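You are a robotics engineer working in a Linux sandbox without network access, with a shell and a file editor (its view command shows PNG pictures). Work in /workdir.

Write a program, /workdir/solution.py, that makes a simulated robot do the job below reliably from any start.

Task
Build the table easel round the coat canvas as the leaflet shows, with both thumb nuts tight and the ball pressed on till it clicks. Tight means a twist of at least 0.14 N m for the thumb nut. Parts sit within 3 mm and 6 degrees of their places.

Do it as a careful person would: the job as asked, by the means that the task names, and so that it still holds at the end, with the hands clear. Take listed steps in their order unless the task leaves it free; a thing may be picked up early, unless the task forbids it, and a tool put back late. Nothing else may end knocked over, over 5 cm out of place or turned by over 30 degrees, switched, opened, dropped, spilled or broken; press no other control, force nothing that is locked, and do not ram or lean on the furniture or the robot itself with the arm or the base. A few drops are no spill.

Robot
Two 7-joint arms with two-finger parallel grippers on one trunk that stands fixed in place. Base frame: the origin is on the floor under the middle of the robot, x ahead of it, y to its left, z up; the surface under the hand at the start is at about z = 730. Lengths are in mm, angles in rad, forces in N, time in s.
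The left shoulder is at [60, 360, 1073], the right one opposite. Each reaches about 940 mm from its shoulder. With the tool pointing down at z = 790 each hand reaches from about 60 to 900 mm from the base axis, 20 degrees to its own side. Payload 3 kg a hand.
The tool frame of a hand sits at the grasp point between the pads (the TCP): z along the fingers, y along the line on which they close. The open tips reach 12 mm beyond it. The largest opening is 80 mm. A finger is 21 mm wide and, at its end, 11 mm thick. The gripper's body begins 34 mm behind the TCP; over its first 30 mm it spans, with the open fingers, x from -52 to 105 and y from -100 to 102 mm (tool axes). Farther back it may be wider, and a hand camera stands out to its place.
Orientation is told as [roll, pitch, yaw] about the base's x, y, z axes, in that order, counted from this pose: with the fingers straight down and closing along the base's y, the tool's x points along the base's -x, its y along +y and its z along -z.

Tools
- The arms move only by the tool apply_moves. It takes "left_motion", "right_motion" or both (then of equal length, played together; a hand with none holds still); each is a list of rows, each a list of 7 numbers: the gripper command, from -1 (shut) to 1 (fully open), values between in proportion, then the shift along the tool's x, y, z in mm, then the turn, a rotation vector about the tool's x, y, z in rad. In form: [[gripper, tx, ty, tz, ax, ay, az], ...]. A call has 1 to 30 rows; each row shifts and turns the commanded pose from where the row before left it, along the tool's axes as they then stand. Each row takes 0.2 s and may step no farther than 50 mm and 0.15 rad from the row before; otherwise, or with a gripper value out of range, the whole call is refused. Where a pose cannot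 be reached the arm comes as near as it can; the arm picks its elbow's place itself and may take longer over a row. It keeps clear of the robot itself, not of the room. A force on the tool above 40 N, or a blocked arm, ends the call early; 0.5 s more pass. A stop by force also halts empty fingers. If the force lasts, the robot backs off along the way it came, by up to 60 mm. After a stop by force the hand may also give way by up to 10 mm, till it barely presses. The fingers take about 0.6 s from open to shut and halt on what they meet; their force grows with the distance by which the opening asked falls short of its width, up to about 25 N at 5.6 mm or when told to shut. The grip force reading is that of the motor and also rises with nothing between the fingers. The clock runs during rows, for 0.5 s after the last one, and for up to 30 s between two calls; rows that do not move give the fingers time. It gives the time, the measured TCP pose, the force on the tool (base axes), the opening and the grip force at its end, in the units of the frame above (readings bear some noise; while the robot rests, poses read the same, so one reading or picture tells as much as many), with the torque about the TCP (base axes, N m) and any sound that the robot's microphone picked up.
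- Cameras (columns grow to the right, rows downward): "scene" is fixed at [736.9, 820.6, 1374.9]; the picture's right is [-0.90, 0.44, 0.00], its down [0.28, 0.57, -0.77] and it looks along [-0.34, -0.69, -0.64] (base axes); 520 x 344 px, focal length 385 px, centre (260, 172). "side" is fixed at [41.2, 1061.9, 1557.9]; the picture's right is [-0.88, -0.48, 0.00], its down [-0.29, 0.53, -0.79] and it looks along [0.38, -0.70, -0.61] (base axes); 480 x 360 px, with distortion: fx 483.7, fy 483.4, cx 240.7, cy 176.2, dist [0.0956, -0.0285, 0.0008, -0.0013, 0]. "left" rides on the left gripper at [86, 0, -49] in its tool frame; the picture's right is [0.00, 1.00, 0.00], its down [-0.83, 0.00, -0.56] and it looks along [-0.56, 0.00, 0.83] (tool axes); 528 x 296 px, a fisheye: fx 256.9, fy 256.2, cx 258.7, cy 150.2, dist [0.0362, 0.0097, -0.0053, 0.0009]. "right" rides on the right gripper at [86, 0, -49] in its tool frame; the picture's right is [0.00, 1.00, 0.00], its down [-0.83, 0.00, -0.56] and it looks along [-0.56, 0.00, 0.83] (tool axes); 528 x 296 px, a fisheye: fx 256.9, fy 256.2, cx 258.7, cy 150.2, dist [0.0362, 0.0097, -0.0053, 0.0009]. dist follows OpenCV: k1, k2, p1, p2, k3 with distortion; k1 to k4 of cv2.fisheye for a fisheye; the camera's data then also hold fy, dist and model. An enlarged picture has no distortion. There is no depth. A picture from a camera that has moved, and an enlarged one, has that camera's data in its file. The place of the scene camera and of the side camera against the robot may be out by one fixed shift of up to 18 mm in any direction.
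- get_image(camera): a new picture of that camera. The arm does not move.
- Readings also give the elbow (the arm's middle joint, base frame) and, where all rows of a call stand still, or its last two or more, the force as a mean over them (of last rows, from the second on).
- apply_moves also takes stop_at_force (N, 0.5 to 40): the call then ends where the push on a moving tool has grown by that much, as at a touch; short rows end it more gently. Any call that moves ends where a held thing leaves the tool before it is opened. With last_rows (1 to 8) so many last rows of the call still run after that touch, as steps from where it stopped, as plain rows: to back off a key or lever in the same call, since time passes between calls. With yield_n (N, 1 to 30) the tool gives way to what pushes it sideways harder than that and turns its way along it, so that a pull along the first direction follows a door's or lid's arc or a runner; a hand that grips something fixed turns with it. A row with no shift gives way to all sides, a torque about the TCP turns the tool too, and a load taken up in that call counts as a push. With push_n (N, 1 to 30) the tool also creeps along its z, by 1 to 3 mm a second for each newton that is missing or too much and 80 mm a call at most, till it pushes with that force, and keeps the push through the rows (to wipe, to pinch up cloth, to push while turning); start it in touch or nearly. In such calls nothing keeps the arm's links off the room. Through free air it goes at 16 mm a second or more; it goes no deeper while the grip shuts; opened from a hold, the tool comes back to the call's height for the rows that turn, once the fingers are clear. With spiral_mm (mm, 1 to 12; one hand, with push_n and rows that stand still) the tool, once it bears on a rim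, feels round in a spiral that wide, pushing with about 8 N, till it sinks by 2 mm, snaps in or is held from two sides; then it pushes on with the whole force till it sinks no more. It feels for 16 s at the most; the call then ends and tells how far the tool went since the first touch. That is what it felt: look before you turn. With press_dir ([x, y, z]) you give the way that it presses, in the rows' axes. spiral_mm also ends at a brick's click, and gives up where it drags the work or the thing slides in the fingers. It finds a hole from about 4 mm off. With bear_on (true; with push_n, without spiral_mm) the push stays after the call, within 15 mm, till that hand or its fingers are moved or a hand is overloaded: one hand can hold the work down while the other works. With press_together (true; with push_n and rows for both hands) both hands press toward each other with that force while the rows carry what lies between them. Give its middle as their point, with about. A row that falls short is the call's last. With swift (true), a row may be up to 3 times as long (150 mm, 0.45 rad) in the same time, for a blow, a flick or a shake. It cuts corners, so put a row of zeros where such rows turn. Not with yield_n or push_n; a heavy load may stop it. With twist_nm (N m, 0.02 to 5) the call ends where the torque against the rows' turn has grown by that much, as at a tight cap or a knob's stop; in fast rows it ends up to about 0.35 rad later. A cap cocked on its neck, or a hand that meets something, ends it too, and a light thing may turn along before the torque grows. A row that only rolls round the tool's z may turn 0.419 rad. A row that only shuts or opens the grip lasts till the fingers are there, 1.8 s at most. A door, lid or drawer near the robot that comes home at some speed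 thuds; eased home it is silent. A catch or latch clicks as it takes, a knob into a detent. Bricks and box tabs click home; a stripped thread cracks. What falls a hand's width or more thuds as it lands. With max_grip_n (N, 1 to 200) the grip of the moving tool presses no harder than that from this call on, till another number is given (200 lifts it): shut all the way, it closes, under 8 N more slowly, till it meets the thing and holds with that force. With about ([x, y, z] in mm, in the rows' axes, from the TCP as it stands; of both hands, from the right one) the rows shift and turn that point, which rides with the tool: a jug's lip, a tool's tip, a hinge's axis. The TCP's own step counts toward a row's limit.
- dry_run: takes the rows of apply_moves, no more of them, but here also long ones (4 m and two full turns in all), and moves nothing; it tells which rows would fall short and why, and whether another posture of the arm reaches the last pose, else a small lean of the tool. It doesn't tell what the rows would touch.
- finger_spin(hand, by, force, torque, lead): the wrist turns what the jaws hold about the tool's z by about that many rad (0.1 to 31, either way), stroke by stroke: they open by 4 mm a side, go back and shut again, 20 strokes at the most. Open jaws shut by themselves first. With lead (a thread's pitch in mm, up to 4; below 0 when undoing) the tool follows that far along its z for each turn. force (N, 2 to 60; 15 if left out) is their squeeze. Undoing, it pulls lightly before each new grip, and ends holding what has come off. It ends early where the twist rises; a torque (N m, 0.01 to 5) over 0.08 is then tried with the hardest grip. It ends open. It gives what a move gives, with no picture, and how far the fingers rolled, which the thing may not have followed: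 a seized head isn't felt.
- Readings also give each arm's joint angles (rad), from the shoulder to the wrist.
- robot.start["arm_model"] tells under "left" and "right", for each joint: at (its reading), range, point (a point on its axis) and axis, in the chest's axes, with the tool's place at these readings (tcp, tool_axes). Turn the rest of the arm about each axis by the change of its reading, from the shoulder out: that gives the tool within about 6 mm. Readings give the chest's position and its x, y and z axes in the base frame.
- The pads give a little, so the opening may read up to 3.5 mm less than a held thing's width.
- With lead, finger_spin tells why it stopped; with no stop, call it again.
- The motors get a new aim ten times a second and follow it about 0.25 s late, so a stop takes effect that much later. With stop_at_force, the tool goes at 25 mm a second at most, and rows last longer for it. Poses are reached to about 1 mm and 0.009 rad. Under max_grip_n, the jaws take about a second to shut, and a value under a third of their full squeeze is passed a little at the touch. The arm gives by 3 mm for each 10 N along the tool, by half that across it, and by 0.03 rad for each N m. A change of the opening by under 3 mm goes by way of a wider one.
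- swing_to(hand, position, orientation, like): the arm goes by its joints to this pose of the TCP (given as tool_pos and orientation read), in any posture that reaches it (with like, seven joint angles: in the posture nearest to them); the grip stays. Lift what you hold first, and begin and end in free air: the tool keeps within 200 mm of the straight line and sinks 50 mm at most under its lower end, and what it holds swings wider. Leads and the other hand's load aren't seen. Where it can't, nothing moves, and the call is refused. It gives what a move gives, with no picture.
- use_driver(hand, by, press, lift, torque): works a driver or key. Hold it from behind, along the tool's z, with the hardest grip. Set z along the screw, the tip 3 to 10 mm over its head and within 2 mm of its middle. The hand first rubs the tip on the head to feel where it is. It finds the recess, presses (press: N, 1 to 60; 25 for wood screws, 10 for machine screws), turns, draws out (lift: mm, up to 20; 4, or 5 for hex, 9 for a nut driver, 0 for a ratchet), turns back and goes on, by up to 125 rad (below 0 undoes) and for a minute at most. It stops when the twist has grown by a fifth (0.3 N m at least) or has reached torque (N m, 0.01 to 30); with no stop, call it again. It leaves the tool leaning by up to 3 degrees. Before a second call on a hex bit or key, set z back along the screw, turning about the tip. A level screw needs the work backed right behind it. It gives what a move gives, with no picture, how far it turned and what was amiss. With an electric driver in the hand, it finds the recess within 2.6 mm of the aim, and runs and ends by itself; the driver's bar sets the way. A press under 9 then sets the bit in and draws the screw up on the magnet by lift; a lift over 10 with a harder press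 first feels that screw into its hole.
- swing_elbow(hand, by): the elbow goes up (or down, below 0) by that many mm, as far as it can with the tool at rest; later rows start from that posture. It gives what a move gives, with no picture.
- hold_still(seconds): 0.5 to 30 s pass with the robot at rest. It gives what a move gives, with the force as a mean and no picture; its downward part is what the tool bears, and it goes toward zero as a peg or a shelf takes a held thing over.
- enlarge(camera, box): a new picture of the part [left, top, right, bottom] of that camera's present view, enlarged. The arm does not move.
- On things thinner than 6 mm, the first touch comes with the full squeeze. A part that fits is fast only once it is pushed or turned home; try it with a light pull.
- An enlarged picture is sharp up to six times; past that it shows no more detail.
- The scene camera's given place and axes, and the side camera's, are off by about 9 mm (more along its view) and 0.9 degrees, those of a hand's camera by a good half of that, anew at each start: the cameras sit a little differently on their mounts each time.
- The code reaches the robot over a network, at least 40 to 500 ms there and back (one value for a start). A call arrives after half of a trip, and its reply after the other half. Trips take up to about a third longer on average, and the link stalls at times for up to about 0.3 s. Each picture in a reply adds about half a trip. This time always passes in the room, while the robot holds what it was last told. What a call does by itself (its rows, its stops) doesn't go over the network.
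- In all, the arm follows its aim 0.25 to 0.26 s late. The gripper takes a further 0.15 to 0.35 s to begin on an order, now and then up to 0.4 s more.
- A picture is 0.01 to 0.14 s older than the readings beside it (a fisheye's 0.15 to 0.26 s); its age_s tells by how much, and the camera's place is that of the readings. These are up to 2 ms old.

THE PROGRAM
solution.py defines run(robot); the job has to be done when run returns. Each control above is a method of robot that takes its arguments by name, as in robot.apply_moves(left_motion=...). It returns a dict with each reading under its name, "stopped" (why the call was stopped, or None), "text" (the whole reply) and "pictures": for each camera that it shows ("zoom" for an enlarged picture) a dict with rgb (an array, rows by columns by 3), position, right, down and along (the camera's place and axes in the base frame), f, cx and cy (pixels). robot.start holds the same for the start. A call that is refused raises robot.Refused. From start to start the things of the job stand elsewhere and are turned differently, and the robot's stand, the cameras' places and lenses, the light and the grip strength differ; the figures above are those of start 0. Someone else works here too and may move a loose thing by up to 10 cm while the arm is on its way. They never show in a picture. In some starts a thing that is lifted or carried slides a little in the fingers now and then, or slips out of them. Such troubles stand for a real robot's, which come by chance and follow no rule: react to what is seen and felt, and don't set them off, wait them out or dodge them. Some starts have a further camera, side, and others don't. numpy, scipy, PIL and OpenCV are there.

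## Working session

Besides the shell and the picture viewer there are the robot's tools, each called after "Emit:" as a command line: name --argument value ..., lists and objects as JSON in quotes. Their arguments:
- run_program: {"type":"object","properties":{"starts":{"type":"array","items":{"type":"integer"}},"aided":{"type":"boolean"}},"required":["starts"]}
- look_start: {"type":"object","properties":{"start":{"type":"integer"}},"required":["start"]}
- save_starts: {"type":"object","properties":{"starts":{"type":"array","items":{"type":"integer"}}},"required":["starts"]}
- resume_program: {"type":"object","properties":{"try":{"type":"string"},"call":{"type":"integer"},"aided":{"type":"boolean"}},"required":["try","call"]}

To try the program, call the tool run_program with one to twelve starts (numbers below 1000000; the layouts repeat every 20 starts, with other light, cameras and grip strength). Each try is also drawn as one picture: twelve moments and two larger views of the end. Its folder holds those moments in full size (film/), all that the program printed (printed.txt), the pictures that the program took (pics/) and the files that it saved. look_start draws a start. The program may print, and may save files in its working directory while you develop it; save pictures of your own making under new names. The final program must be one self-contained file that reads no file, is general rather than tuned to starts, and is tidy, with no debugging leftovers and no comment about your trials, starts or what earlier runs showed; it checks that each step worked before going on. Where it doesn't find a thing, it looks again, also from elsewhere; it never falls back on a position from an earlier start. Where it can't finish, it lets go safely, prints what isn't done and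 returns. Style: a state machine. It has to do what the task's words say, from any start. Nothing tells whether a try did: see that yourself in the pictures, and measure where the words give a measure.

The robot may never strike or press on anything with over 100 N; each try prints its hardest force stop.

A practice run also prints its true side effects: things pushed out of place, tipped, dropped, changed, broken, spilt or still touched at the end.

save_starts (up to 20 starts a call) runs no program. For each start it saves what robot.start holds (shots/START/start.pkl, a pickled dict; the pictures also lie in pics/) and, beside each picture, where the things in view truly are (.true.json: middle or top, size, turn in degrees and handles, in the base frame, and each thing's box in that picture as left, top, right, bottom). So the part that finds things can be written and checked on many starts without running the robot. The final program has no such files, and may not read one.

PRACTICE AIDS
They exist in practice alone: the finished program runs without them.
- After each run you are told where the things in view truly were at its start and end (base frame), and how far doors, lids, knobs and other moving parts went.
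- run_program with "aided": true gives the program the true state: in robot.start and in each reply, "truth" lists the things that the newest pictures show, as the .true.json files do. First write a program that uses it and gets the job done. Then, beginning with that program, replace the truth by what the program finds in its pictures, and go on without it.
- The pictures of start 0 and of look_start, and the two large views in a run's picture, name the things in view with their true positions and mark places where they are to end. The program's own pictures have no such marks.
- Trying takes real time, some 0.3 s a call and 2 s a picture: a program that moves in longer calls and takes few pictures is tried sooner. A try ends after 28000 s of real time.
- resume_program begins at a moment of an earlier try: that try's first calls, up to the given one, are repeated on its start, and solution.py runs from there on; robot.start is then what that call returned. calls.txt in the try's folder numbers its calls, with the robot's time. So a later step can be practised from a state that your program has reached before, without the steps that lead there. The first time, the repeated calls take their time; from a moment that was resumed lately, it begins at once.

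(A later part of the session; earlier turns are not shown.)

```bash
cd /workdir; cat src/e_world.py
```

```text
# ---------------------------------------------------------------------------
# What stands where, and how an arm gets about between it
# ---------------------------------------------------------------------------

TABLE_HEIGHT = 730.0
FAR = 40.0                 # clearances are not told apart beyond this
ALOOF = 80.0               # the further room that an arm is left for fine work
HAND_BALLS = [(0, -60, -75), (0, 60, -75), (70, 0, -70), (0, 0, -25)]
POST = np.array([(-160.0, 0, z) for z in range(760, 1600, 40)])        # the robot's own, between the arms
POST_RADIUS, COLUMN_RADIUS = 95.0, 80.0                                # a column is what an arm stands on


class Thing:
    """Something in the room, with its best known pose."""

    def __init__(self, kind, pose):
        self.kind, self.pose = kind, pose
        self.built_in = kind in ('mat', 'room', 'leaflet', 'box', 'bump')

    @property
    def shape(self):
        return SHAPES[self.kind]

    @property
    def centre(self):
        return apply(self.pose, self.shape.centre)


class World:
    """The table with all that has been found on it."""

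    def __init__(self, things=(), mat=None):
        self.things, self.mat = list(things), mat

    def without(self, *things):
        return World([thing for thing in self.things if thing not in things], self.mat)

    def floor(self, points):
        """The height of the mat or the table under the points."""
        points = np.asarray(points, float)
        if not self.mat:
            return np.full(points.shape[:-1], TABLE_HEIGHT + MAT_THICKNESS)
        off_mat = (np.abs(apply(inv(self.mat.pose), points)[..., :2]) > MAT_HALF).any(-1)
        return self.mat.pose[2, 3] - MAT_THICKNESS * off_mat

    def lift(self, shape, pose):
        """How high a thing is over the mat or the table."""
        points = apply(pose, shape.cloud)
        return (points[:, 2] - self.floor(points)).min()

    def stood(self, pose):
        """The nearest pose that is upright, with its origin on the mat or the table."""
        return shifted(level(pose), (self.floor(pose[:3, 3]) - pose[2, 3]) * Z)

    def on_table(self, points):
        local = apply(inv(self.mat.pose), points)[..., :2]
        return ((local > TABLE[0] + 2) & (local < TABLE[1] - 2)).all(-1)

    def add(self, kind, pose):
        self.things.append(Thing(kind, pose))
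        return self.things[-1]

    def forget(self, *kinds):
        self.things = [thing for thing in self.things if thing.kind not in kinds]

    def mark_bump(self, arm):
        """Take note that there is something just beyond one of a hand's fingertips."""
        for side in (-1, 1):
            self.add('bump', arm.pose @ frame((0, side * (arm.opening / 2 + 5.5), FINGER_TIP)))

    def loose(self):
        return [thing for thing in self.things if not thing.built_in]

    def solids(self, *but):
        return [(thing.shape, thing.pose) for thing in self.things if thing not in but]

    def standing(self):
        return [thing for thing in self.things if thing.kind not in ('mat', 'room', 'bump')]

    def screens(self, *but):
        """The solids that hide or explain parts of a picture."""
        return [(thing.shape, thing.pose) for thing in self.standing() if thing not in but]


class Space:
    """What one arm has to keep clear of: the things, the robot's body and the other arm.

    The other arm's links are left a wide berth, as the robot demands, and so is its hand at any poses ahead of it:
    close by, its moves are less true.
    """

    def __init__(self, world, arm, but=(), ahead=(), alone=False, around=None):
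        self.world, self.arm = world, arm
        other = arm.rig.other(arm)
        solids = world.solids(arm.held, *but)
        balls = [(POST, np.full(len(POST), POST_RADIUS))]
        if not alone:
            solids += [(hand_shape(round(other.opening)), pose) for pose in (other.pose, *ahead)]
            postures = [other.q, *(other.chain.solve(np.array(ahead), other.q)[0] if ahead else ())]
            theirs = [*map(other.chain.links, postures), *[(apply(T, HAND_BALLS), np.full(4, 50.0)) for T in ahead]]
            balls += [(middles, radii + ALOOF) for middles, radii in theirs]
        self.balls, self.radii = map(np.concatenate, zip(*balls))
        columns = [each.chain.points[0] - drop * Z for each in arm.rig.arms for drop in range(0, 330, 40)]
        self.for_hand = np.vstack([self.balls, columns]), np.r_[self.radii, np.full(len(columns), COLUMN_RADIUS)]
        self.cloud = np.vstack([np.zeros((1, 3))] + [apply(T, shape.cloud) for shape, T in solids])
        self.tree = cKDTree(self.cloud, balanced_tree=False)
        if around:
            self.cloud = self.cloud[np.linalg.norm(self.cloud - around[0], axis=1) < around[1]]

    def height(self, poses, opening):
        """How far the hand's lowest point is over the table, for one pose or many."""
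        corners = box_corners(*hand_boxes(round(opening))).reshape(-1, 3)
        corners = corners @ np.swapaxes(poses[..., :3, :3], -1, -2) + poses[..., None, :3, 3]
        return (corners[..., 2] - self.world.floor(corners)).min(-1)

    def hand(self, pose, opening, far=FAR):
        """The hand's distance from all but the table."""
        boxes, back = hand_boxes(round(opening)), inv(pose)
        x, y, z = near = (back[:3, :3] @ self.cloud.T + back[:3, 3:]).astype(np.float32)
        slab = (np.abs(x) < 44 + far) & (np.abs(y) < 102 + far) | (np.abs(x - 29) < 81 + far) & (np.abs(y) < 18 + far)
        fingers = (np.abs(x) < FINGER_HALF + far) & (np.abs(y) < opening / 2 + 25 + far) & (z < FINGER_TIP + far)
        near = near[:, (z > -152 - far) & (slab & (z < far - 35) | fingers)]
        balls, radii = apply(back, self.for_hand[0]), self.for_hand[1]
        close = np.linalg.norm(balls + 70 * Z, axis=1) < radii + 140 + far
        distances = box_distance(np.vstack([balls[close], near.T]), *boxes)
        distances[:close.sum()] -= radii[close]
        return distances.min(initial=far)

    def load(self, shape, pose):
        """A carried part's distance from other things, and its height over the table."""
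        points = apply(pose, shape.cloud[::1 + len(shape.cloud) // 250])
        distance = min(self.tree.query(points, distance_upper_bound=FAR)[0].min(), FAR)
        return distance, (points[:, 2] - self.world.floor(points)).min()

    def links(self, q, arm):
        """An arm's distance from everything."""
        balls, radii = arm.chain.links(q)
        apart = np.linalg.norm(balls[:, None] - self.balls, axis=2) - radii[:, None] - self.radii
        return min((self.tree.query(balls, distance_upper_bound=120)[0] - radii).min(), apart.min(), FAR,
                   (balls[:, 2] - radii - self.world.floor(balls)).min())

    def room(self, pose, q):
        """Distance from things and height over the table, of the arm as it is loaded now."""
        arm = self.arm
        room = np.array([min(self.hand(pose, arm.opening), self.links(q, arm)), self.height(pose, arm.opening)])
        if arm.held:
            room = np.minimum(room, self.load(arm.held.shape, pose @ inv(arm.grasp)))
        return room


def joint_path(arm, postures):
    """Tool poses and postures, close together, along straight moves of the joints."""
    chain, steps = arm.chain, [postures[0]]
    for a, b in zip(postures, postures[1:]):
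        probe = chain.forward(np.linspace(a, b, 9))[0]
        size = max(max(d / 38, angle / 0.125) for d, angle in map(gap, probe, probe[1:]))
        steps += list(np.linspace(a, b, int(8 * size) + 2)[1:])
    return chain.forward(np.array(steps))[0], steps


def legs(arm, a, b):
    """Postures from a on to b, between which the tool's way is nearly straight."""
    points = arm.chain.forward(np.linspace(a, b, 9))[0][:, :3, 3]
    bulge = np.linalg.norm(points - np.linspace(points[0], points[-1], 9), axis=1).max()
    if bulge < 110 and points[:, 2].min() > points[[0, -1], 2].min() - 25 and np.abs(b - a).max() < 1.9:
        return [b]
    return legs(arm, a, (a + b) / 2) + legs(arm, (a + b) / 2, b)


def routes(arm, goal):
    """Lists of poses to go by on the way to goal, the plainest first."""
    start, shoulder = arm.pose, arm.chain.points[1]
    yield []

    def raised(pose, height, inward=0.0):
        offset = inward * unit((shoulder - pose[:3, 3]) * (1, 1, 0))
        return shifted(pose, offset + max(height - pose[2, 3], 0) * Z)

    low, high = sorted((start[2, 3], goal[2, 3]))
    heights = sorted({high, high + 50, *(h for h in (900, 980, 1060, 1130, 1200) if h > high + 80)})
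    for height in heights:
        yield [raised(start, height), raised(goal, height)]
        for inward in (90, 200):
            yield [raised(start, height, inward), raised(goal, height, inward)]
    for height, back in itertools.product(heights[1:], (60, 130)):
        out, into = start @ frame(-back * Z), goal @ frame(-back * Z)
        yield [out, raised(out, height, back), raised(into, height, back), into]
    rest = rest_pose(arm)
    for lift in (0, 60, 140):
        yield [shifted(start, lift * Z), rest, shifted(goal, lift * Z)]


def rest_pose(arm):
    return frame((340, 0, TABLE_HEIGHT + 420) + 450 * arm.outward, TOOL_DOWN)


def grow_way(arm, first, last, clear):
    """A clear way between two postures, from two trees of moves that grow toward each other; or None."""
    rng, chain = np.random.default_rng(len(arm.snags)), arm.chain
    ends = chain.forward(np.array([first, last]))[0]
    poses = [shifted(between(*ends, rng.uniform()), rng.normal((-50, 0, 130), 120))
             @ turn(rng.normal(0, (0.25, 0.25, 0.7))) for _ in range(250)]
    samples, strains = chain.solve(np.array(poses))
    trees = [[[first]], [[last]]]                      # each holds the ways from its root

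    def reach(tree, target):
        way = min(tree, key=lambda way: np.linalg.norm((way[-1] - target) * (2, 2, 1.5, 1.5, 0.7, 0.7, 0.5)))
        poses, steps = joint_path(arm, [way[-1], target])
        passed = list(itertools.takewhile(lambda step: clear(*step), zip(poses[1:], steps[1:])))
        if passed:
            tree.append([*way, passed[-1][1]])
        return tree[-1] if passed else way

    for i, sample in enumerate(samples[strains < 3]):
        one = reach(trees[i % 2], sample)
        other = reach(trees[1 - i % 2], one[-1])
        if np.allclose(one[-1], other[-1]):
            return (one + other[-2::-1])[::1 if i % 2 == 0 else -1]
    return None


def plan_travel(world, arm, goal, like=None, hard=False):
    """The postures to go by on a clear way to goal, or None. If hard, a winding way will do."""
    space = Space(world, arm)
    (last,), (strain,) = arm.chain.solve(goal, like)
    if np.isinf(strain):
        return None
    ends = [(pose, space.room(pose, q)) for pose, q in ((arm.pose, arm.q), (goal, last))]

    def clear(pose, q, wanted=(14, 45)):
        for end, room in ends:
            wanted = np.minimum(wanted, room - 2 + 0.2 * max(gap(end, pose)[0] - 20, 0))
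        return (space.room(pose, q) >= wanted).all()

    def open_way(postures, wanted=(14, 45)):
        poses, steps = joint_path(arm, postures)
        return all(clear(poses[i], steps[i], wanted) for i in np.argsort(np.arange(len(poses)) % 4, kind='stable'))

    def plain_ways():
        for route in routes(arm, goal):
            starts = [arm.q if 2 * i < len(route) else last for i in range(len(route))]
            postures, strains = arm.chain.solve(np.array(route), np.array(starts)) if route else ((), [0])
            if max(strains) < strain + 3:
                yield [arm.q, *postures, last]

    way = next((way for wanted in ((30, 65), (14, 45)) for way in plain_ways() if open_way(way, wanted)), None)
    if not way and hard:
        way = grow_way(arm, arm.q, last, clear)
        for i in reversed(range(1, len(way or ()) - 1)):
            if open_way([way[i - 1], way[i + 1]]):
                del way[i]
    return way and [q for a, b in zip(way, way[1:]) for q in legs(arm, a, b)]


def take_leg(arm, pose, posture, halvings=2):
    """Go by the joints to a posture; a leg that the robot refuses is taken in halves."""
    try:
        arm.swing(pose, posture)
    except Refusal:
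        if halvings:
            middle = (arm.q + posture) / 2
            take_leg(arm, arm.chain.forward(middle)[0][0], middle, halvings - 1)
            take_leg(arm, pose, posture, halvings - 1)
        elif np.abs(posture - arm.q).max() < 0.5:
            arm.move(*joint_path(arm, [arm.q, posture])[0][1:-1], pose, pace=12)
        else:
            raise


def travel(world, arm, goal, like=None, way=None):
    """Take the hand to a pose through free air, in a posture near to like if that is given."""
    distance, angle = gap(arm.pose, goal)
    if distance < 2 and angle < 0.015:
        return
    way = way or plan_travel(world, arm, goal, like, hard=True)
    if not way:
        raise Trouble(f'the {arm.side} arm finds no clear way')
    for posture in way[:-1]:
        if np.abs(posture - arm.q).max() > 0.05:
            take_leg(arm, arm.chain.forward(posture)[0][0], posture)
    take_leg(arm, goal, way[-1])


def try_travel(world, arm, goal, like=None):
    """Tells whether there was a plain way to a pose, and the robot took it."""
    way = plan_travel(world, arm, goal, like)
    try:
        if way:
            travel(world, arm, goal, way=way)
    except Refusal:
        return False
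    return bool(way)


def park(world, arm):
    travel(world, arm, rest_pose(arm))


@functools.lru_cache(maxsize=None)
def view_stations(elevations):
    """Camera poses at unit distance that look at the origin."""
    stations = []
    for elevation, azimuth, roll in itertools.product(elevations, range(0, 360, 24), (-35, 0, 35)):
        a, e = azimuth * DEG, elevation * DEG
        along = np.array([np.cos(a) * np.cos(e), np.sin(a) * np.cos(e), -np.sin(e)])
        aside = np.clip((elevation - 56) * 0.4, -5, 12) * DEG
        stations.append(tool_frame(-along, along, Z) @ turn(roll * DEG * Z) @ turn(-aside * X))
    return np.array(stations)


def go_and_see(world, arm, points, distance, dislike, but=(), ahead=(), elevations=(84, 68, 54, 41, 29)):
    """Take the hand's camera to where it sees the points well; tells whether it got there.

    dislike gives a cost for each direction from the points to the camera.
    """
    middle, stations = points.mean(0), view_stations(elevations)
    space, screens = Space(world, arm, ahead=ahead), [*world.solids(*but), *arm.rig.other(arm).outline()]
    good = []
    for stretch in (1.0, 1.4, 1.9, 2.5):
        if len(good) > 3 and 1.2 * (stretch - 1) > sorted(good, key=lambda entry: entry[0])[1][0] - 0.2:
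            break
        cameras = stations.copy()
        cameras[:, :3, 3] = middle + distance * stretch * stations[:, :3, 3]
        poses = cameras @ inv(MOUNT @ arm.camera.offset)
        postures, strains = arm.chain.solve(poses)
        costs = strains + dislike(stations[:, :3, 3]) + 1.2 * (stretch - 1) + 0.12 * np.abs(postures - arm.q).max(1)
        for i in np.argsort(costs):
            if np.isinf(costs[i]) or (len(good) > 5 and costs[i] > sorted(cost for cost, _ in good)[3]):
                break
            if (space.room(poses[i], postures[i]) > (28, 55)).all():
                good.append((costs[i] + 6 * screened(cameras[i, :3, 3], points, screens).mean(), poses[i]))
    return any(try_travel(world, arm, pose) for _, pose in sorted(good, key=lambda entry: entry[0])[:10])
```

```bash
cd /workdir; cat src/k_builder.py
```

```text
# ---------------------------------------------------------------------------
# The state machine
# ---------------------------------------------------------------------------

State = enum.Enum('State', 'SURVEY FORESEE NEXT_STEP FIND SHOVE SHIFT_BOX PICK CARRY HAND_OVER PUT_DOWN ALIGN '
                           'INSERT CONFIRM SCREW VERIFY PUSH RECOVER REVIEW FINISH GIVE_UP DONE')
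AT_EASEL = (State.INSERT, State.CONFIRM, State.SCREW, State.PUSH)
PATIENCE = 12              # how often one step may come back to the same state
FAULTS = (Trouble, ArithmeticError, LookupError, ValueError, cv2.error)      # the last ones: a fit came to nothing


class Builder:
    """Builds the easel step by step. Each state is a method that gives the next state."""

    def __init__(self, robot):
        self.rig, self.world = Rig(robot), World()
        self.scout, self.easel = Scout(self.rig, self.world), None
        self.state, self.failed = State.SURVEY, None
        self.visits = Counter()            # of each state, in the present step
        self.step = self.part = self.arm = None
        self.views = None                  # of the part where it lies
        self.option = None                 # the planned use of a grip
        self.errands = []                  # parts that are only to be set aside, the last one first
        self.set_aside = []                # in the present step
        self.box_shifted = False           # it is moved once at most, so that it stays near its place
        self.fastened = False              # the nut has been felt to be tight, or the ball heard to click
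        self.misses = 0                    # looks in a row that did not show the part in its place
        self.doubted = None                # the name of a step done that is to be checked again
        self.doubts = Counter()            # how often each has been

    def run(self):
        while self.state is not State.DONE:
            checkpoint(self)  # dev
            self.visits[self.state] += 1
            try:
                self.state = getattr(self, self.state.name.lower())()
            except FAULTS as trouble:
                print(f'{self.state.name}: {trouble}')
                note('TROUBLE', trouble if isinstance(trouble, Trouble) else traceback.format_exc())  # dev
                if self.state is not State.RECOVER:
                    self.failed = self.state
                if self.option and self.state not in (State.FIND, State.VERIFY, State.RECOVER):
                    self.option.arm.snags.append(self.option.tool)
                self.state = State.RECOVER
            if self.visits[self.state] >= PATIENCE:
                self.state = State.GIVE_UP

    # ----- measuring the present step's part against its place -----

    def place(self, offset=(0, 0, 0)):
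        return self.easel.place(self.step, offset)

    def shortfall(self):
        return self.easel.shortfall(self.step, self.part)

    def watch(self, points, ahead=()):
        """Pictures of some points, from the working hand and from the free one at several places.

        They are chosen to tell best where things are across the part's way in. The free hand ends
        well clear of the poses ahead of the working one.
        """
        watcher, middle = self.rig.other(self.arm), points.mean(0)
        size = 2 * np.linalg.norm(points - middle, axis=1).max() + 60
        axis = self.place()[:3, :3] @ unit(self.step.way[0])
        views = [self.arm.picture(middle, size)]

        def dislike(directions):
            sights = [unit(view.eye - middle) * (1 if i else 0.6) for i, view in enumerate(views)]
            known = 1.05 * np.eye(3) + sum(s @ s * np.eye(3) - np.outer(s, s) for s in sights)
            spread = np.linalg.inv(known - directions[:, :, None] * directions[:, None])
            return (2.5 * np.log(np.trace(spread, axis1=1, axis2=2) - spread @ axis @ axis)
                    + sum(2.0 * (directions @ sight > 0.97) for sight in sights[1:]))

        for distance, clear_of in ((170, ()), (170, ()), (250, ahead))[:3 if ahead else 2]:
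            if go_and_see(self.world, watcher, points, max(distance, size), dislike, [self.part], clear_of,
                          (54, 41, 29, 17)):
                views.append(watcher.picture(middle, size))
            elif clear_of:
                park(self.world, watcher)
        return views

    def watch_way(self):
        """Pictures of the held part and the mouth of its hole; the free hand ends clear of the way in and out."""
        arm, step, vertices = self.arm, self.step, self.part.shape.vertices
        ahead = [self.place(offset) @ arm.grasp for offset in offsets_in(step)[::2]]
        ahead += [arm.pose, ahead[0] @ frame(-STROKE * Z)]
        entry = apply(self.place(step.way[-1]), vertices[::1 + len(vertices) // 40])
        return self.watch(np.vstack([outline_points(self.part), entry]), ahead)

    def glance(self):
        """A picture of the part from each hand as it stands."""
        return [arm.picture(self.part.centre, 2 * self.part.shape.radius + 60) for arm in self.rig.arms]

    def with_box(self, views):
        """The views and a wider one, after they have been used to follow the box."""
        views = [*views, self.rig.other(self.arm).picture(self.easel.box.centre, 280)]
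        self.easel.follow_box(views)
        return views

    def play(self):
        """The certainty of the held part's pose: it can slide between the pads and turn about their line."""
        tilt = 0.02 if self.part.kind in ROUND else 0.003
        return certainty((4, 0.2, 4, tilt, 0.02 if self.part.kind == 'ball' else 0.07, tilt), self.part, self.arm.pose)

    def measure_grasp(self, views):
        """See how the part lies in the fingers."""
        arm, part, others = self.arm, self.part, self.world.screens(self.part)
        starts = [part.pose, *scan(part.shape, part.pose, slides(arm.pose, Y, 21, 0.3), views, others)]
        starts = [right_way_round(part.kind, pose, views) for pose in starts]
        pose, share = best_fit(part.shape, starts, views, others, self.play(), 0.06)
        note('in hand', p6(inv(arm.pose) @ pose @ arm.grasp), share)  # dev
        part.pose, arm.grasp = pose, inv(pose) @ arm.pose

    def measure_held(self, views):
        """Renew the poses of the held part and of the easel from the same pictures."""
        arm, part = self.arm, self.part
        self.measure_grasp(views)
        self.easel.measure(self.with_box(views), [Tie(part, None, part.pose, self.play())])
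        note('joint', p6(inv(arm.pose) @ part.pose @ arm.grasp), 'supports', [p6(inv(self.easel.box.pose @ PLACES[name]) @ self.easel.parts[name].pose) for name in self.step.on])  # dev
        snap(self.state.name, views, [(t.shape, t.pose) for t in (part, *self.easel.parts.values())], self.world.screens())  # dev
        arm.grasp = inv(part.pose) @ arm.pose

    def locate(self, views):
        """Look for the loose part along its way in; tells whether it is there."""
        part, step, views = self.part, self.step, self.with_box(views)
        others, axis = self.world.screens(part), unit(step.way[0])
        short, entry = max(self.easel.miss(step, part)[0], 0), min(np.linalg.norm(step.way[0]), 20)
        shorts = sorted(np.arange(0, max(short, entry) + 6, 5), key=lambda distance: abs(distance - short))
        starts = [self.place(distance * axis) for distance in shorts]
        play = FITS[step.kind].play + np.r_[0.7 + 3 * np.abs(axis), 0, 0, 0]
        last, part.pose = part.pose, starts[0]
        margin = 0.07 if self.arm.held else 0.02
        part.pose = best_fit(part.shape, starts, views, others, certainty(play, part, starts[0]), margin)[0]
        self.easel.measure(views, self.easel.ties(step, part, slack=3))
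        share, count = agreement(part.shape, part.pose, views, others, 0.7)
        note('locate', p6(inv(self.place()) @ part.pose), share, count)  # dev
        snap(self.state.name, views, [(t.shape, t.pose) for t in (part, *self.easel.parts.values())], self.world.screens())  # dev
        if share < 0.55 or count < 30:
            part.pose = last
            return False
        return True

    def gone_in(self, views):
        """See anew where the held part is; tells whether it has entered its hole."""
        step, arm = self.step, self.arm
        if not self.locate(views):
            self.measure_held(views)
        depth, aside = self.easel.miss(step, self.part, TIPS.get(step.kind, np.zeros(3)))
        note('confirm', p6(inv(self.place()) @ self.part.pose), 'slid', p6(inv(arm.pose) @ self.part.pose @ arm.grasp))  # dev
        arm.grasp = inv(self.part.pose) @ arm.pose
        return -6 < depth < max(np.linalg.norm(step.way[0]) - 2.5, 3) and np.linalg.norm(aside) < 3.5

    def doubt(self, views, least):
        """Take note of a built part that the views do not bear out; tells whether there is one."""
        self.doubted = next((name for name in self.easel.doubtful(views, least) if self.doubts[name] < 2), None)
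        return bool(self.doubted)

    # ----- states -----

    def survey(self):
        self.world.things, self.world.mat = [], None
        self.scout.survey()
        note('world', p6(self.world.mat.pose), p6(self.scout.box.pose), self.scout.missing(), [p6(a.camera.offset) for a in self.rig.arms])  # dev
        self.easel = Easel(self.world, self.scout.box)
        return State.FORESEE

    def foresee(self):
        """Parts that the growing easel would shut in are to be set aside first."""
        self.errands = [part for part in self.world.loose() if self.easel.shuts_in(self.rig, part)]
        note('errands', [(t.kind, t.centre) for t in self.errands])  # dev
        return State.NEXT_STEP

    def next_step(self):
        self.visits.clear()
        self.world.forget('bump')
        self.fastened, self.option, self.set_aside = False, None, []
        for arm in self.rig.arms:
            arm.snags = []
        if self.doubted:
            self.step, self.part, self.fastened = NAMED[self.doubted], self.easel.parts[self.doubted], True
            self.doubts[self.doubted] += 1
            self.doubted = None
            return State.VERIFY
        self.step = next((step for step in STEPS if step.name not in self.easel.parts), None)
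        return State.FIND if self.step else State.REVIEW

    def berth(self, world):
        return None if self.errands else self.easel.berth(world, self.rig, self.step, self.part)

    def plan_from_table(self, world):
        takes = plan_takes(world, self.rig, self.part, rough=bool(self.errands))
        routes = [plan_route(world, self.rig, self.part, takes, self.berth(world))]
        if self.errands and self.part.kind != 'canvas' and not any(take.cost < 9 for take in takes):
            means = [('shove', [self.part]), ('shift_box', list(self.easel.parts.values()))]
            routes += [Route(push.cost + 3, by, push) for by, movers in means[:1 if self.box_shifted else 2]
                       for push in plan_shoves(world, self.rig, self.part, movers)]
        return min(routes, key=lambda route: route.cost)

    def find(self):
        """Look at the part, and choose a grip from which it can go on; what is in the way is set aside first."""
        wanted = self.errands[-1] if self.errands else Thing(self.step.kind, self.place())
        part, self.views = self.scout.find(wanted.kind, wanted.centre)
        self.part = part
        route, snagged = self.plan_from_table(self.world), self.visits[State.PICK] > 1 + self.visits[State.CARRY]
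        if route.cost > 7 or snagged:
            points = [outline_points(part)]
            if not self.errands:
                points += [apply(self.place(offset), part.shape.vertices) for offset in offsets_in(self.step)]
            movable = [thing for thing in self.world.loose() if thing not in (part, *self.errands, *self.set_aside)]
            thing = hindrance(self.world, np.vstack(points), movable, route.cost + 3 * snagged, self.plan_from_table)
            note('hindrance', route.cost, thing and thing.kind)  # dev
            if thing:
                self.errands.append(thing)
                return State.FIND
        if not route.by:
            if self.errands:
                return self.end_errand()
            if part in self.set_aside:
                self.set_aside = []
                raise Trouble(f'the {self.step.name} cannot be gripped where it lies')
            self.errands.append(part)
            return State.FIND
        if route.by in ('shove', 'shift_box'):
            self.option = route.option
            note('shove', route.cost, self.option.before.cost, self.option.arm.side, self.option.before.tool[:3, 3], self.option.tool[:3, 3], self.option.tool[:3, 2])  # dev
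            return State[route.by.upper()]
        self.option = route.option.before
        note('part', p6(self.part.pose), 'plan', route.by, self.option.arm.side, self.option.cost, route.option.cost, 'grip', p6(self.option.grip.pose), 'z', self.option.tool[:3, 2], self.option.opening)  # dev
        return State.PICK

    def end_errand(self):
        self.set_aside += [self.part, self.errands.pop()]
        self.visits = Counter({State.RECOVER: self.visits[State.RECOVER]})
        return State.NEXT_STEP if self.doubted else State.FIND

    def shove(self):
        """Push the part along the table, to where the fingers can close on it."""
        self.scout.take_turn(self.option.arm)
        self.part.pose = shifted(self.part.pose, push_along(self.world, self.option, 4))
        return State.FIND

    def shift_box(self):
        """Push the box a little way off a part that lies too close to it."""
        self.scout.take_turn(self.option.arm)
        self.easel.lost = self.box_shifted = True
        self.easel.move_to(shifted(self.easel.box.pose, push_along(self.world, self.option, 14)))
        self.easel.move_to(self.scout.find_box())
        self.errands = [part for part in self.world.loose() if part not in self.errands
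                        and self.easel.shuts_in(self.rig, part)] + self.errands
        return State.FIND

    def pick(self):
        """Take a last look at the part from above it, and take it up."""
        take, part = self.option, self.part
        arm = self.arm = self.scout.take_turn(take.arm)
        arm.set_opening(take.opening)
        travel(self.world, arm, take.tool @ frame(-STROKE * Z), take.posture)
        view, others = arm.picture(part.centre, 2 * part.shape.radius + 30), self.world.screens(part)
        pose = fit(part.shape, part.pose, [*self.views, view], (2, 1.5, 1, 0.7), (2, 2, 1, 0.003, 0.003, 0.03), others)
        share, count = agreement(part.shape, pose, [view], others, 1.0)
        note('last look', p6(inv(part.pose) @ pose), share, count)  # dev
        snap('pick', [*self.views, view], [(part.shape, pose)], others)  # dev
        if count > 15 and share < 0.45:
            raise Trouble(f'the {part.kind} is no longer where it was')
        try:
            grasp(arm, part, pose @ inv(part.pose) @ take.tool, take.grip)
        except Bump:
            if self.visits[State.PICK] > 1 + self.visits[State.CARRY]:
                self.world.mark_bump(arm)
            raise
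        arm.move(shifted(arm.aim, 15 * Z), shifted(arm.aim, 60 * Z))
        return State.CARRY

    def hold(self):
        """The present grip, as an option to go on from."""
        return Option(0, self.arm, Grip(self.arm.grasp, max(self.arm.width, self.arm.opening - 2), 0, margin=0.2))

    def carry(self):
        """Take the part to where it waits at the easel, or else see to a change of the grip."""
        arm, berth = self.arm, self.berth(self.world)
        route = plan_route(self.world, self.rig, self.part, [self.hold()], berth)
        if not route.by:
            self.option = plan_drop(self.world, self.rig, self.part, self.hold())
            note('drop', p6(self.option.tool))  # dev
            return State.PUT_DOWN
        self.option = route.option
        note('route', route.by, route.option.cost, 'z', route.option.tool[:3, 2], 'x', route.option.tool[:3, 0], route.option.opening, route.option.stop)  # dev
        if route.by != 'direct':
            return State.HAND_OVER if route.by == 'hand_over' else State.PUT_DOWN
        arm.grasp = inv(berth.way[0]) @ self.option.tool
        goal = berth.way[-1] @ arm.grasp
        if gap(arm.pose, goal)[0] > 20 or not try_travel(self.world, arm, goal, arm.q):
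            travel(self.world, self.scout.take_turn(arm), goal, self.option.posture)
        return State.ALIGN

    def hand_over(self):
        giver, taker, part, passing = self.arm, self.option.arm, self.part, self.option
        self.scout.take_turn(giver)
        places = list(itertools.islice(meetings(self.world, giver, passing), 12))
        if not places:
            raise Trouble('the hands find no place to meet')
        if not any(try_travel(self.world, giver, pose) for pose in places):
            travel(self.world, giver, places[0])
        taker.set_opening(passing.opening)
        planned = giver.grasp
        self.measure_grasp(self.watch(outline_points(part)))
        if (np.array(gap(inv(planned), inv(giver.grasp))) > (2.5, 0.08)).any():
            return State.CARRY
        moved = (giver.pose @ inv(giver.grasp) - giver.pose @ inv(planned))[:3, 3]
        tool = giver.pose @ passing.tool
        tool = tool @ frame((moved @ tool[:3, 1]) * Y)
        travel(self.world, taker, tool @ frame(-STROKE * Z))
        hold = inv(giver.pose @ inv(planned)) @ giver.pose @ passing.tool
        grasp(taker, part, tool, passing.grip._replace(pose=hold))
        self.arm = taker
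        release(self.world, giver, giver.width + PASSING_SPARE)
        park(self.world, giver)
        return State.CARRY

    def put_down(self):
        arm, put = self.scout.take_turn(self.arm), self.option
        travel(self.world, arm, shifted(put.tool, 60 * Z), put.posture)
        if not (arm.feel(shifted(put.tool, 8 * Z), 3) or arm.feel(shifted(put.tool, -8 * Z), 3, pace=1.2)):
            raise Trouble('the table was not felt')
        note('put', p6(inv(put.tool) @ arm.pose))  # dev
        release(self.world, arm, put.opening)
        return self.end_errand() if self.errands else State.FIND

    def align(self):
        """Measure how the part lies in the fingers and against its place."""
        arm, part, step = self.arm, self.part, self.step
        planned, views = arm.grasp, self.watch_way()
        self.measure_held(views)
        if agreement(part.shape, part.pose, views, self.world.screens(part), 0.7)[0] < 0.5:
            raise Trouble(f'the {step.name} is not seen to lie squarely in the fingers')
        if self.doubt(views, 0.4):
            self.errands.append(part)
            return State.CARRY
        return State.CARRY if (np.array(gap(planned, arm.grasp)) > (4, 0.08)).any() else State.INSERT

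    def insert(self):
        """Bring the part to the mouth of its hole, find the way in with a light touch, and push it home."""
        step = self.step
        insertion = Insertion(self.arm, self.easel, step, self.visits[State.INSERT])
        self.rig.clicked = False
        insertion.enter()
        if step.kind in ('nut', 'ball'):
            insertion.press()
        else:
            insertion.drive(FITS[step.kind].let_go[self.option.stop] or -4.0)
        self.fastened = step.kind == 'ball' and self.rig.clicked
        note('clicked', self.rig.clicked)  # dev
        return State.CONFIRM

    def confirm(self):
        """Let go only when the part is seen, or the ball heard, to have gone in."""
        step, arm, felt = self.step, self.arm, self.arm.grasp
        if not (self.gone_in(self.glance()) or self.fastened):
            arm.grasp, self.part.pose = felt, arm.pose @ inv(felt)
            if not self.gone_in(self.watch_way()):
                raise Trouble(f'the {step.name} did not go in')
        release(self.world, arm, self.option.opening)
        return State.SCREW if step.kind == 'nut' else State.VERIFY

    def screw(self):
        """Turn the nut down its stud till it is tight. One that has bound on the way is first turned back."""
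        stroke, self.option = plan_stroke(self.world, self.rig, self.part, self.place())
        note('stroke plan', self.option.arm.side, self.option.cost, len(stroke), stroke[0][:3, 2], stroke[-1][:3, 2], self.option.posture)  # dev
        arm = self.arm = self.scout.take_turn(self.option.arm)
        arm.set_opening(self.option.opening)
        travel(self.world, arm, stroke[0] @ frame(-STROKE * Z), self.option.posture)
        come_up(arm, stroke[0])
        if self.fastened:
            unscrew(arm, stroke, 1.5)
        self.fastened = screw_down(arm, stroke, max(self.shortfall(), 0) + 1.5 * self.fastened)
        back_out(self.world, arm)
        arm.set_opening(60, max_grip_n=FULL_GRIP)
        return State.VERIFY

    def verify(self):
        """See that the part is there, and how far in."""
        part, kind = self.part, self.step.kind
        points = np.vstack([outline_points(part), apply(self.place() @ inv(part.pose), outline_points(part))])
        watching = gap(self.rig.other(self.arm).pose, rest_pose(self.rig.other(self.arm)))[0] > 10
        if not (watching and self.locate(self.glance())) and not self.locate(self.watch(points)):
            return self.not_there()
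        self.misses = 0
        again = State.SCREW if kind == 'nut' else State.PUSH
        if self.shortfall() > (1.5 if self.visits[again] < 2 else 2.5):
            return again
        if kind in ('nut', 'ball') and not self.fastened and self.visits[again] < 3:
            return again
        part.built_in, self.easel.parts[self.step.name] = True, part
        return State.NEXT_STEP

    def not_there(self):
        """The part is not seen in its place: look with the other hand, and then for where it has gone."""
        self.misses += 1
        if self.misses < 2:
            self.arm = self.rig.other(self.arm)
            return State.VERIFY
        print(f'The {self.step.name} is not in its place.')
        self.misses, self.fastened = 0, False
        self.easel.parts.pop(self.step.name, None)
        if self.easel.carries_others(self.step.name):
            return State.GIVE_UP
        self.scout.look_for(self.part)
        return State.FIND

    def push(self):
        """Press the part home with the fingertips. A canvas that is in the clamp's way is tipped back first."""
        easel, step, part = self.easel, self.step, self.part
        if step.kind == 'clamp' and easel.shortfall(NAMED['canvas'], easel.parts['canvas']) > 1.5:
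            step, part = NAMED['canvas'], easel.parts['canvas']
        axis, out = -push_direction(step.kind), easel.shortfall(step, part) + 12
        way = [easel.place(step, short * axis) for short in np.linspace(0, out, int(out / 18) + 2)]
        options = Berth(self.world, self.rig, part, way, (0,)).extend(fresh_options(self.rig.arms, pokes(step.kind)))
        if not options:
            raise Trouble(f'the fingers cannot get at the {step.name}')
        option = self.option = options[0]
        arm, hold = self.scout.take_turn(option.arm), inv(way[0]) @ option.tool
        self.arm, start = arm, way[-1] @ hold
        note('reach', arm.side, option.cost, p6(hold), option.tool[:3, 2])  # dev
        arm.set_opening(0)
        travel(self.world, arm, start @ frame(-30 * Z), option.posture)
        arm.move(start)
        force = min(FITS[step.kind].push * min(1 + 0.3 * (self.visits[State.PUSH] - 1), 2), 37)
        self.rig.clicked = False
        arm.feel(easel.place(step, (-14 if step.kind == 'ball' else -3) * axis) @ hold, force, pace=1.0)
        self.fastened |= self.rig.clicked
        note('pushed', p6(inv(easel.place(step)) @ arm.pose @ inv(hold)), arm.force, self.fastened)  # dev
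        arm.move(start)
        back_out(self.world, arm)
        arm.set_opening(60)
        return State.VERIFY

    def draw_out(self):
        """Straighten the held part, and take it out the way it came; each further try may pull harder."""
        step, arm, axis = self.step, self.arm, unit(self.step.way[0])
        offsets = offsets_in(step)
        near = np.argmin([gap(self.place(offset), self.part.pose)[0] for offset in offsets])
        offsets = offsets[near + 1:] or offsets[-1:]
        if len(step.on) > 1:
            self.measure_grasp(self.glance())
            depth = max(self.easel.miss(step, self.part, y * Y)[0] for y in SIDE_Y.values())
            offsets = [depth * axis, *(offset for offset in offsets if offset @ axis > depth)]
        poses = [self.place(offset) @ arm.grasp for offset in offsets]
        if arm.follow(poses, 2.5, stop_at_force=2 + 2 * self.visits[State.RECOVER]):
            self.measure_held(self.watch_way())
            raise Trouble(f'the {step.name} catches on its way out')

    def recover(self):
        """Get the hands clear, and take the step up again from where it stands."""
        world, part = self.world, self.part
        for arm in self.rig.arms:
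            if not arm.held:
                get_clear(world, arm)
        if self.failed in (State.SURVEY, State.FORESEE, State.REVIEW, State.FINISH):
            return self.failed
        holder = next((arm for arm in self.rig.arms if arm.held), None)
        if holder:
            self.arm = holder
            if self.failed is State.INSERT and part.kind == 'clamp':     # drawing it off might lift the mast as well
                return State.CONFIRM
            if self.failed in AT_EASEL:
                self.draw_out()
            elif world.lift(part.shape, part.pose) < 30:
                holder.move(shifted(holder.aim, 50 * Z))
            elif self.failed is State.CARRY and self.visits[State.RECOVER] % 3 == 2:
                park(world, holder)
        if self.easel.lost:
            self.easel.move_to(self.scout.find_box())
        if holder:
            return State.CARRY
        if self.failed in (*AT_EASEL, State.VERIFY):
            return State.VERIFY
        if part in world.loose() and world.lift(part.shape, part.pose) > 14:
            self.scout.look_for(part)
        elif self.failed is State.PICK and self.visits[State.PICK] % 3 == 2:
            self.scout.take_stock()
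        return State.FIND

    def review(self):
        """Look the finished easel over from several sides."""
        views = [view for arm in self.rig.arms[::-1] for view in self.scout.views_from(
            arm, [(azimuth * arm.outward[1], 30, 330) for azimuth in (15, 85)], self.easel.parts.values(), 340)]
        if not views:
            raise Trouble('the easel cannot be seen')
        self.easel.follow_box(views)
        self.easel.measure(views)
        snap('review', views, [(t.shape, t.pose) for t in self.easel.parts.values()], self.world.screens())  # dev
        note('final', *[f'{step.name}: {p6(inv(self.easel.place(step)) @ self.easel.parts[step.name].pose)}' for step in STEPS])  # dev
        return State.NEXT_STEP if self.doubt(views, 0.55) else State.FINISH

    def finish(self):
        """Take the hands away."""
        for arm in self.rig.arms:
            park(self.world, arm)
        print('The easel is built.')
        return State.DONE

    def give_up(self):
        """Put down what is held, take the hands away, and tell what is not done."""
        for arm in self.rig.arms:
            with contextlib.suppress(*FAULTS):
                if arm.held:
                    self.arm = arm
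                    self.option = plan_drop(self.world, self.rig, arm.held, self.hold())
                    self.put_down()
            with contextlib.suppress(*FAULTS):
                if arm.held:
                    arm.feel(shifted(arm.aim, -500 * Z), 3)
                    release(self.world, arm, arm.width + 10)
                get_clear(self.world, arm)
                park(self.world, arm)
        done = set(self.easel.parts) - {self.step and self.step.name} if self.easel else ()
        print('Not done:', ', '.join(step.name for step in STEPS if step.name not in done) or 'the last check')
        return State.DONE


def run(robot):
    cv2.setNumThreads(1)
    Builder(robot).run()
```

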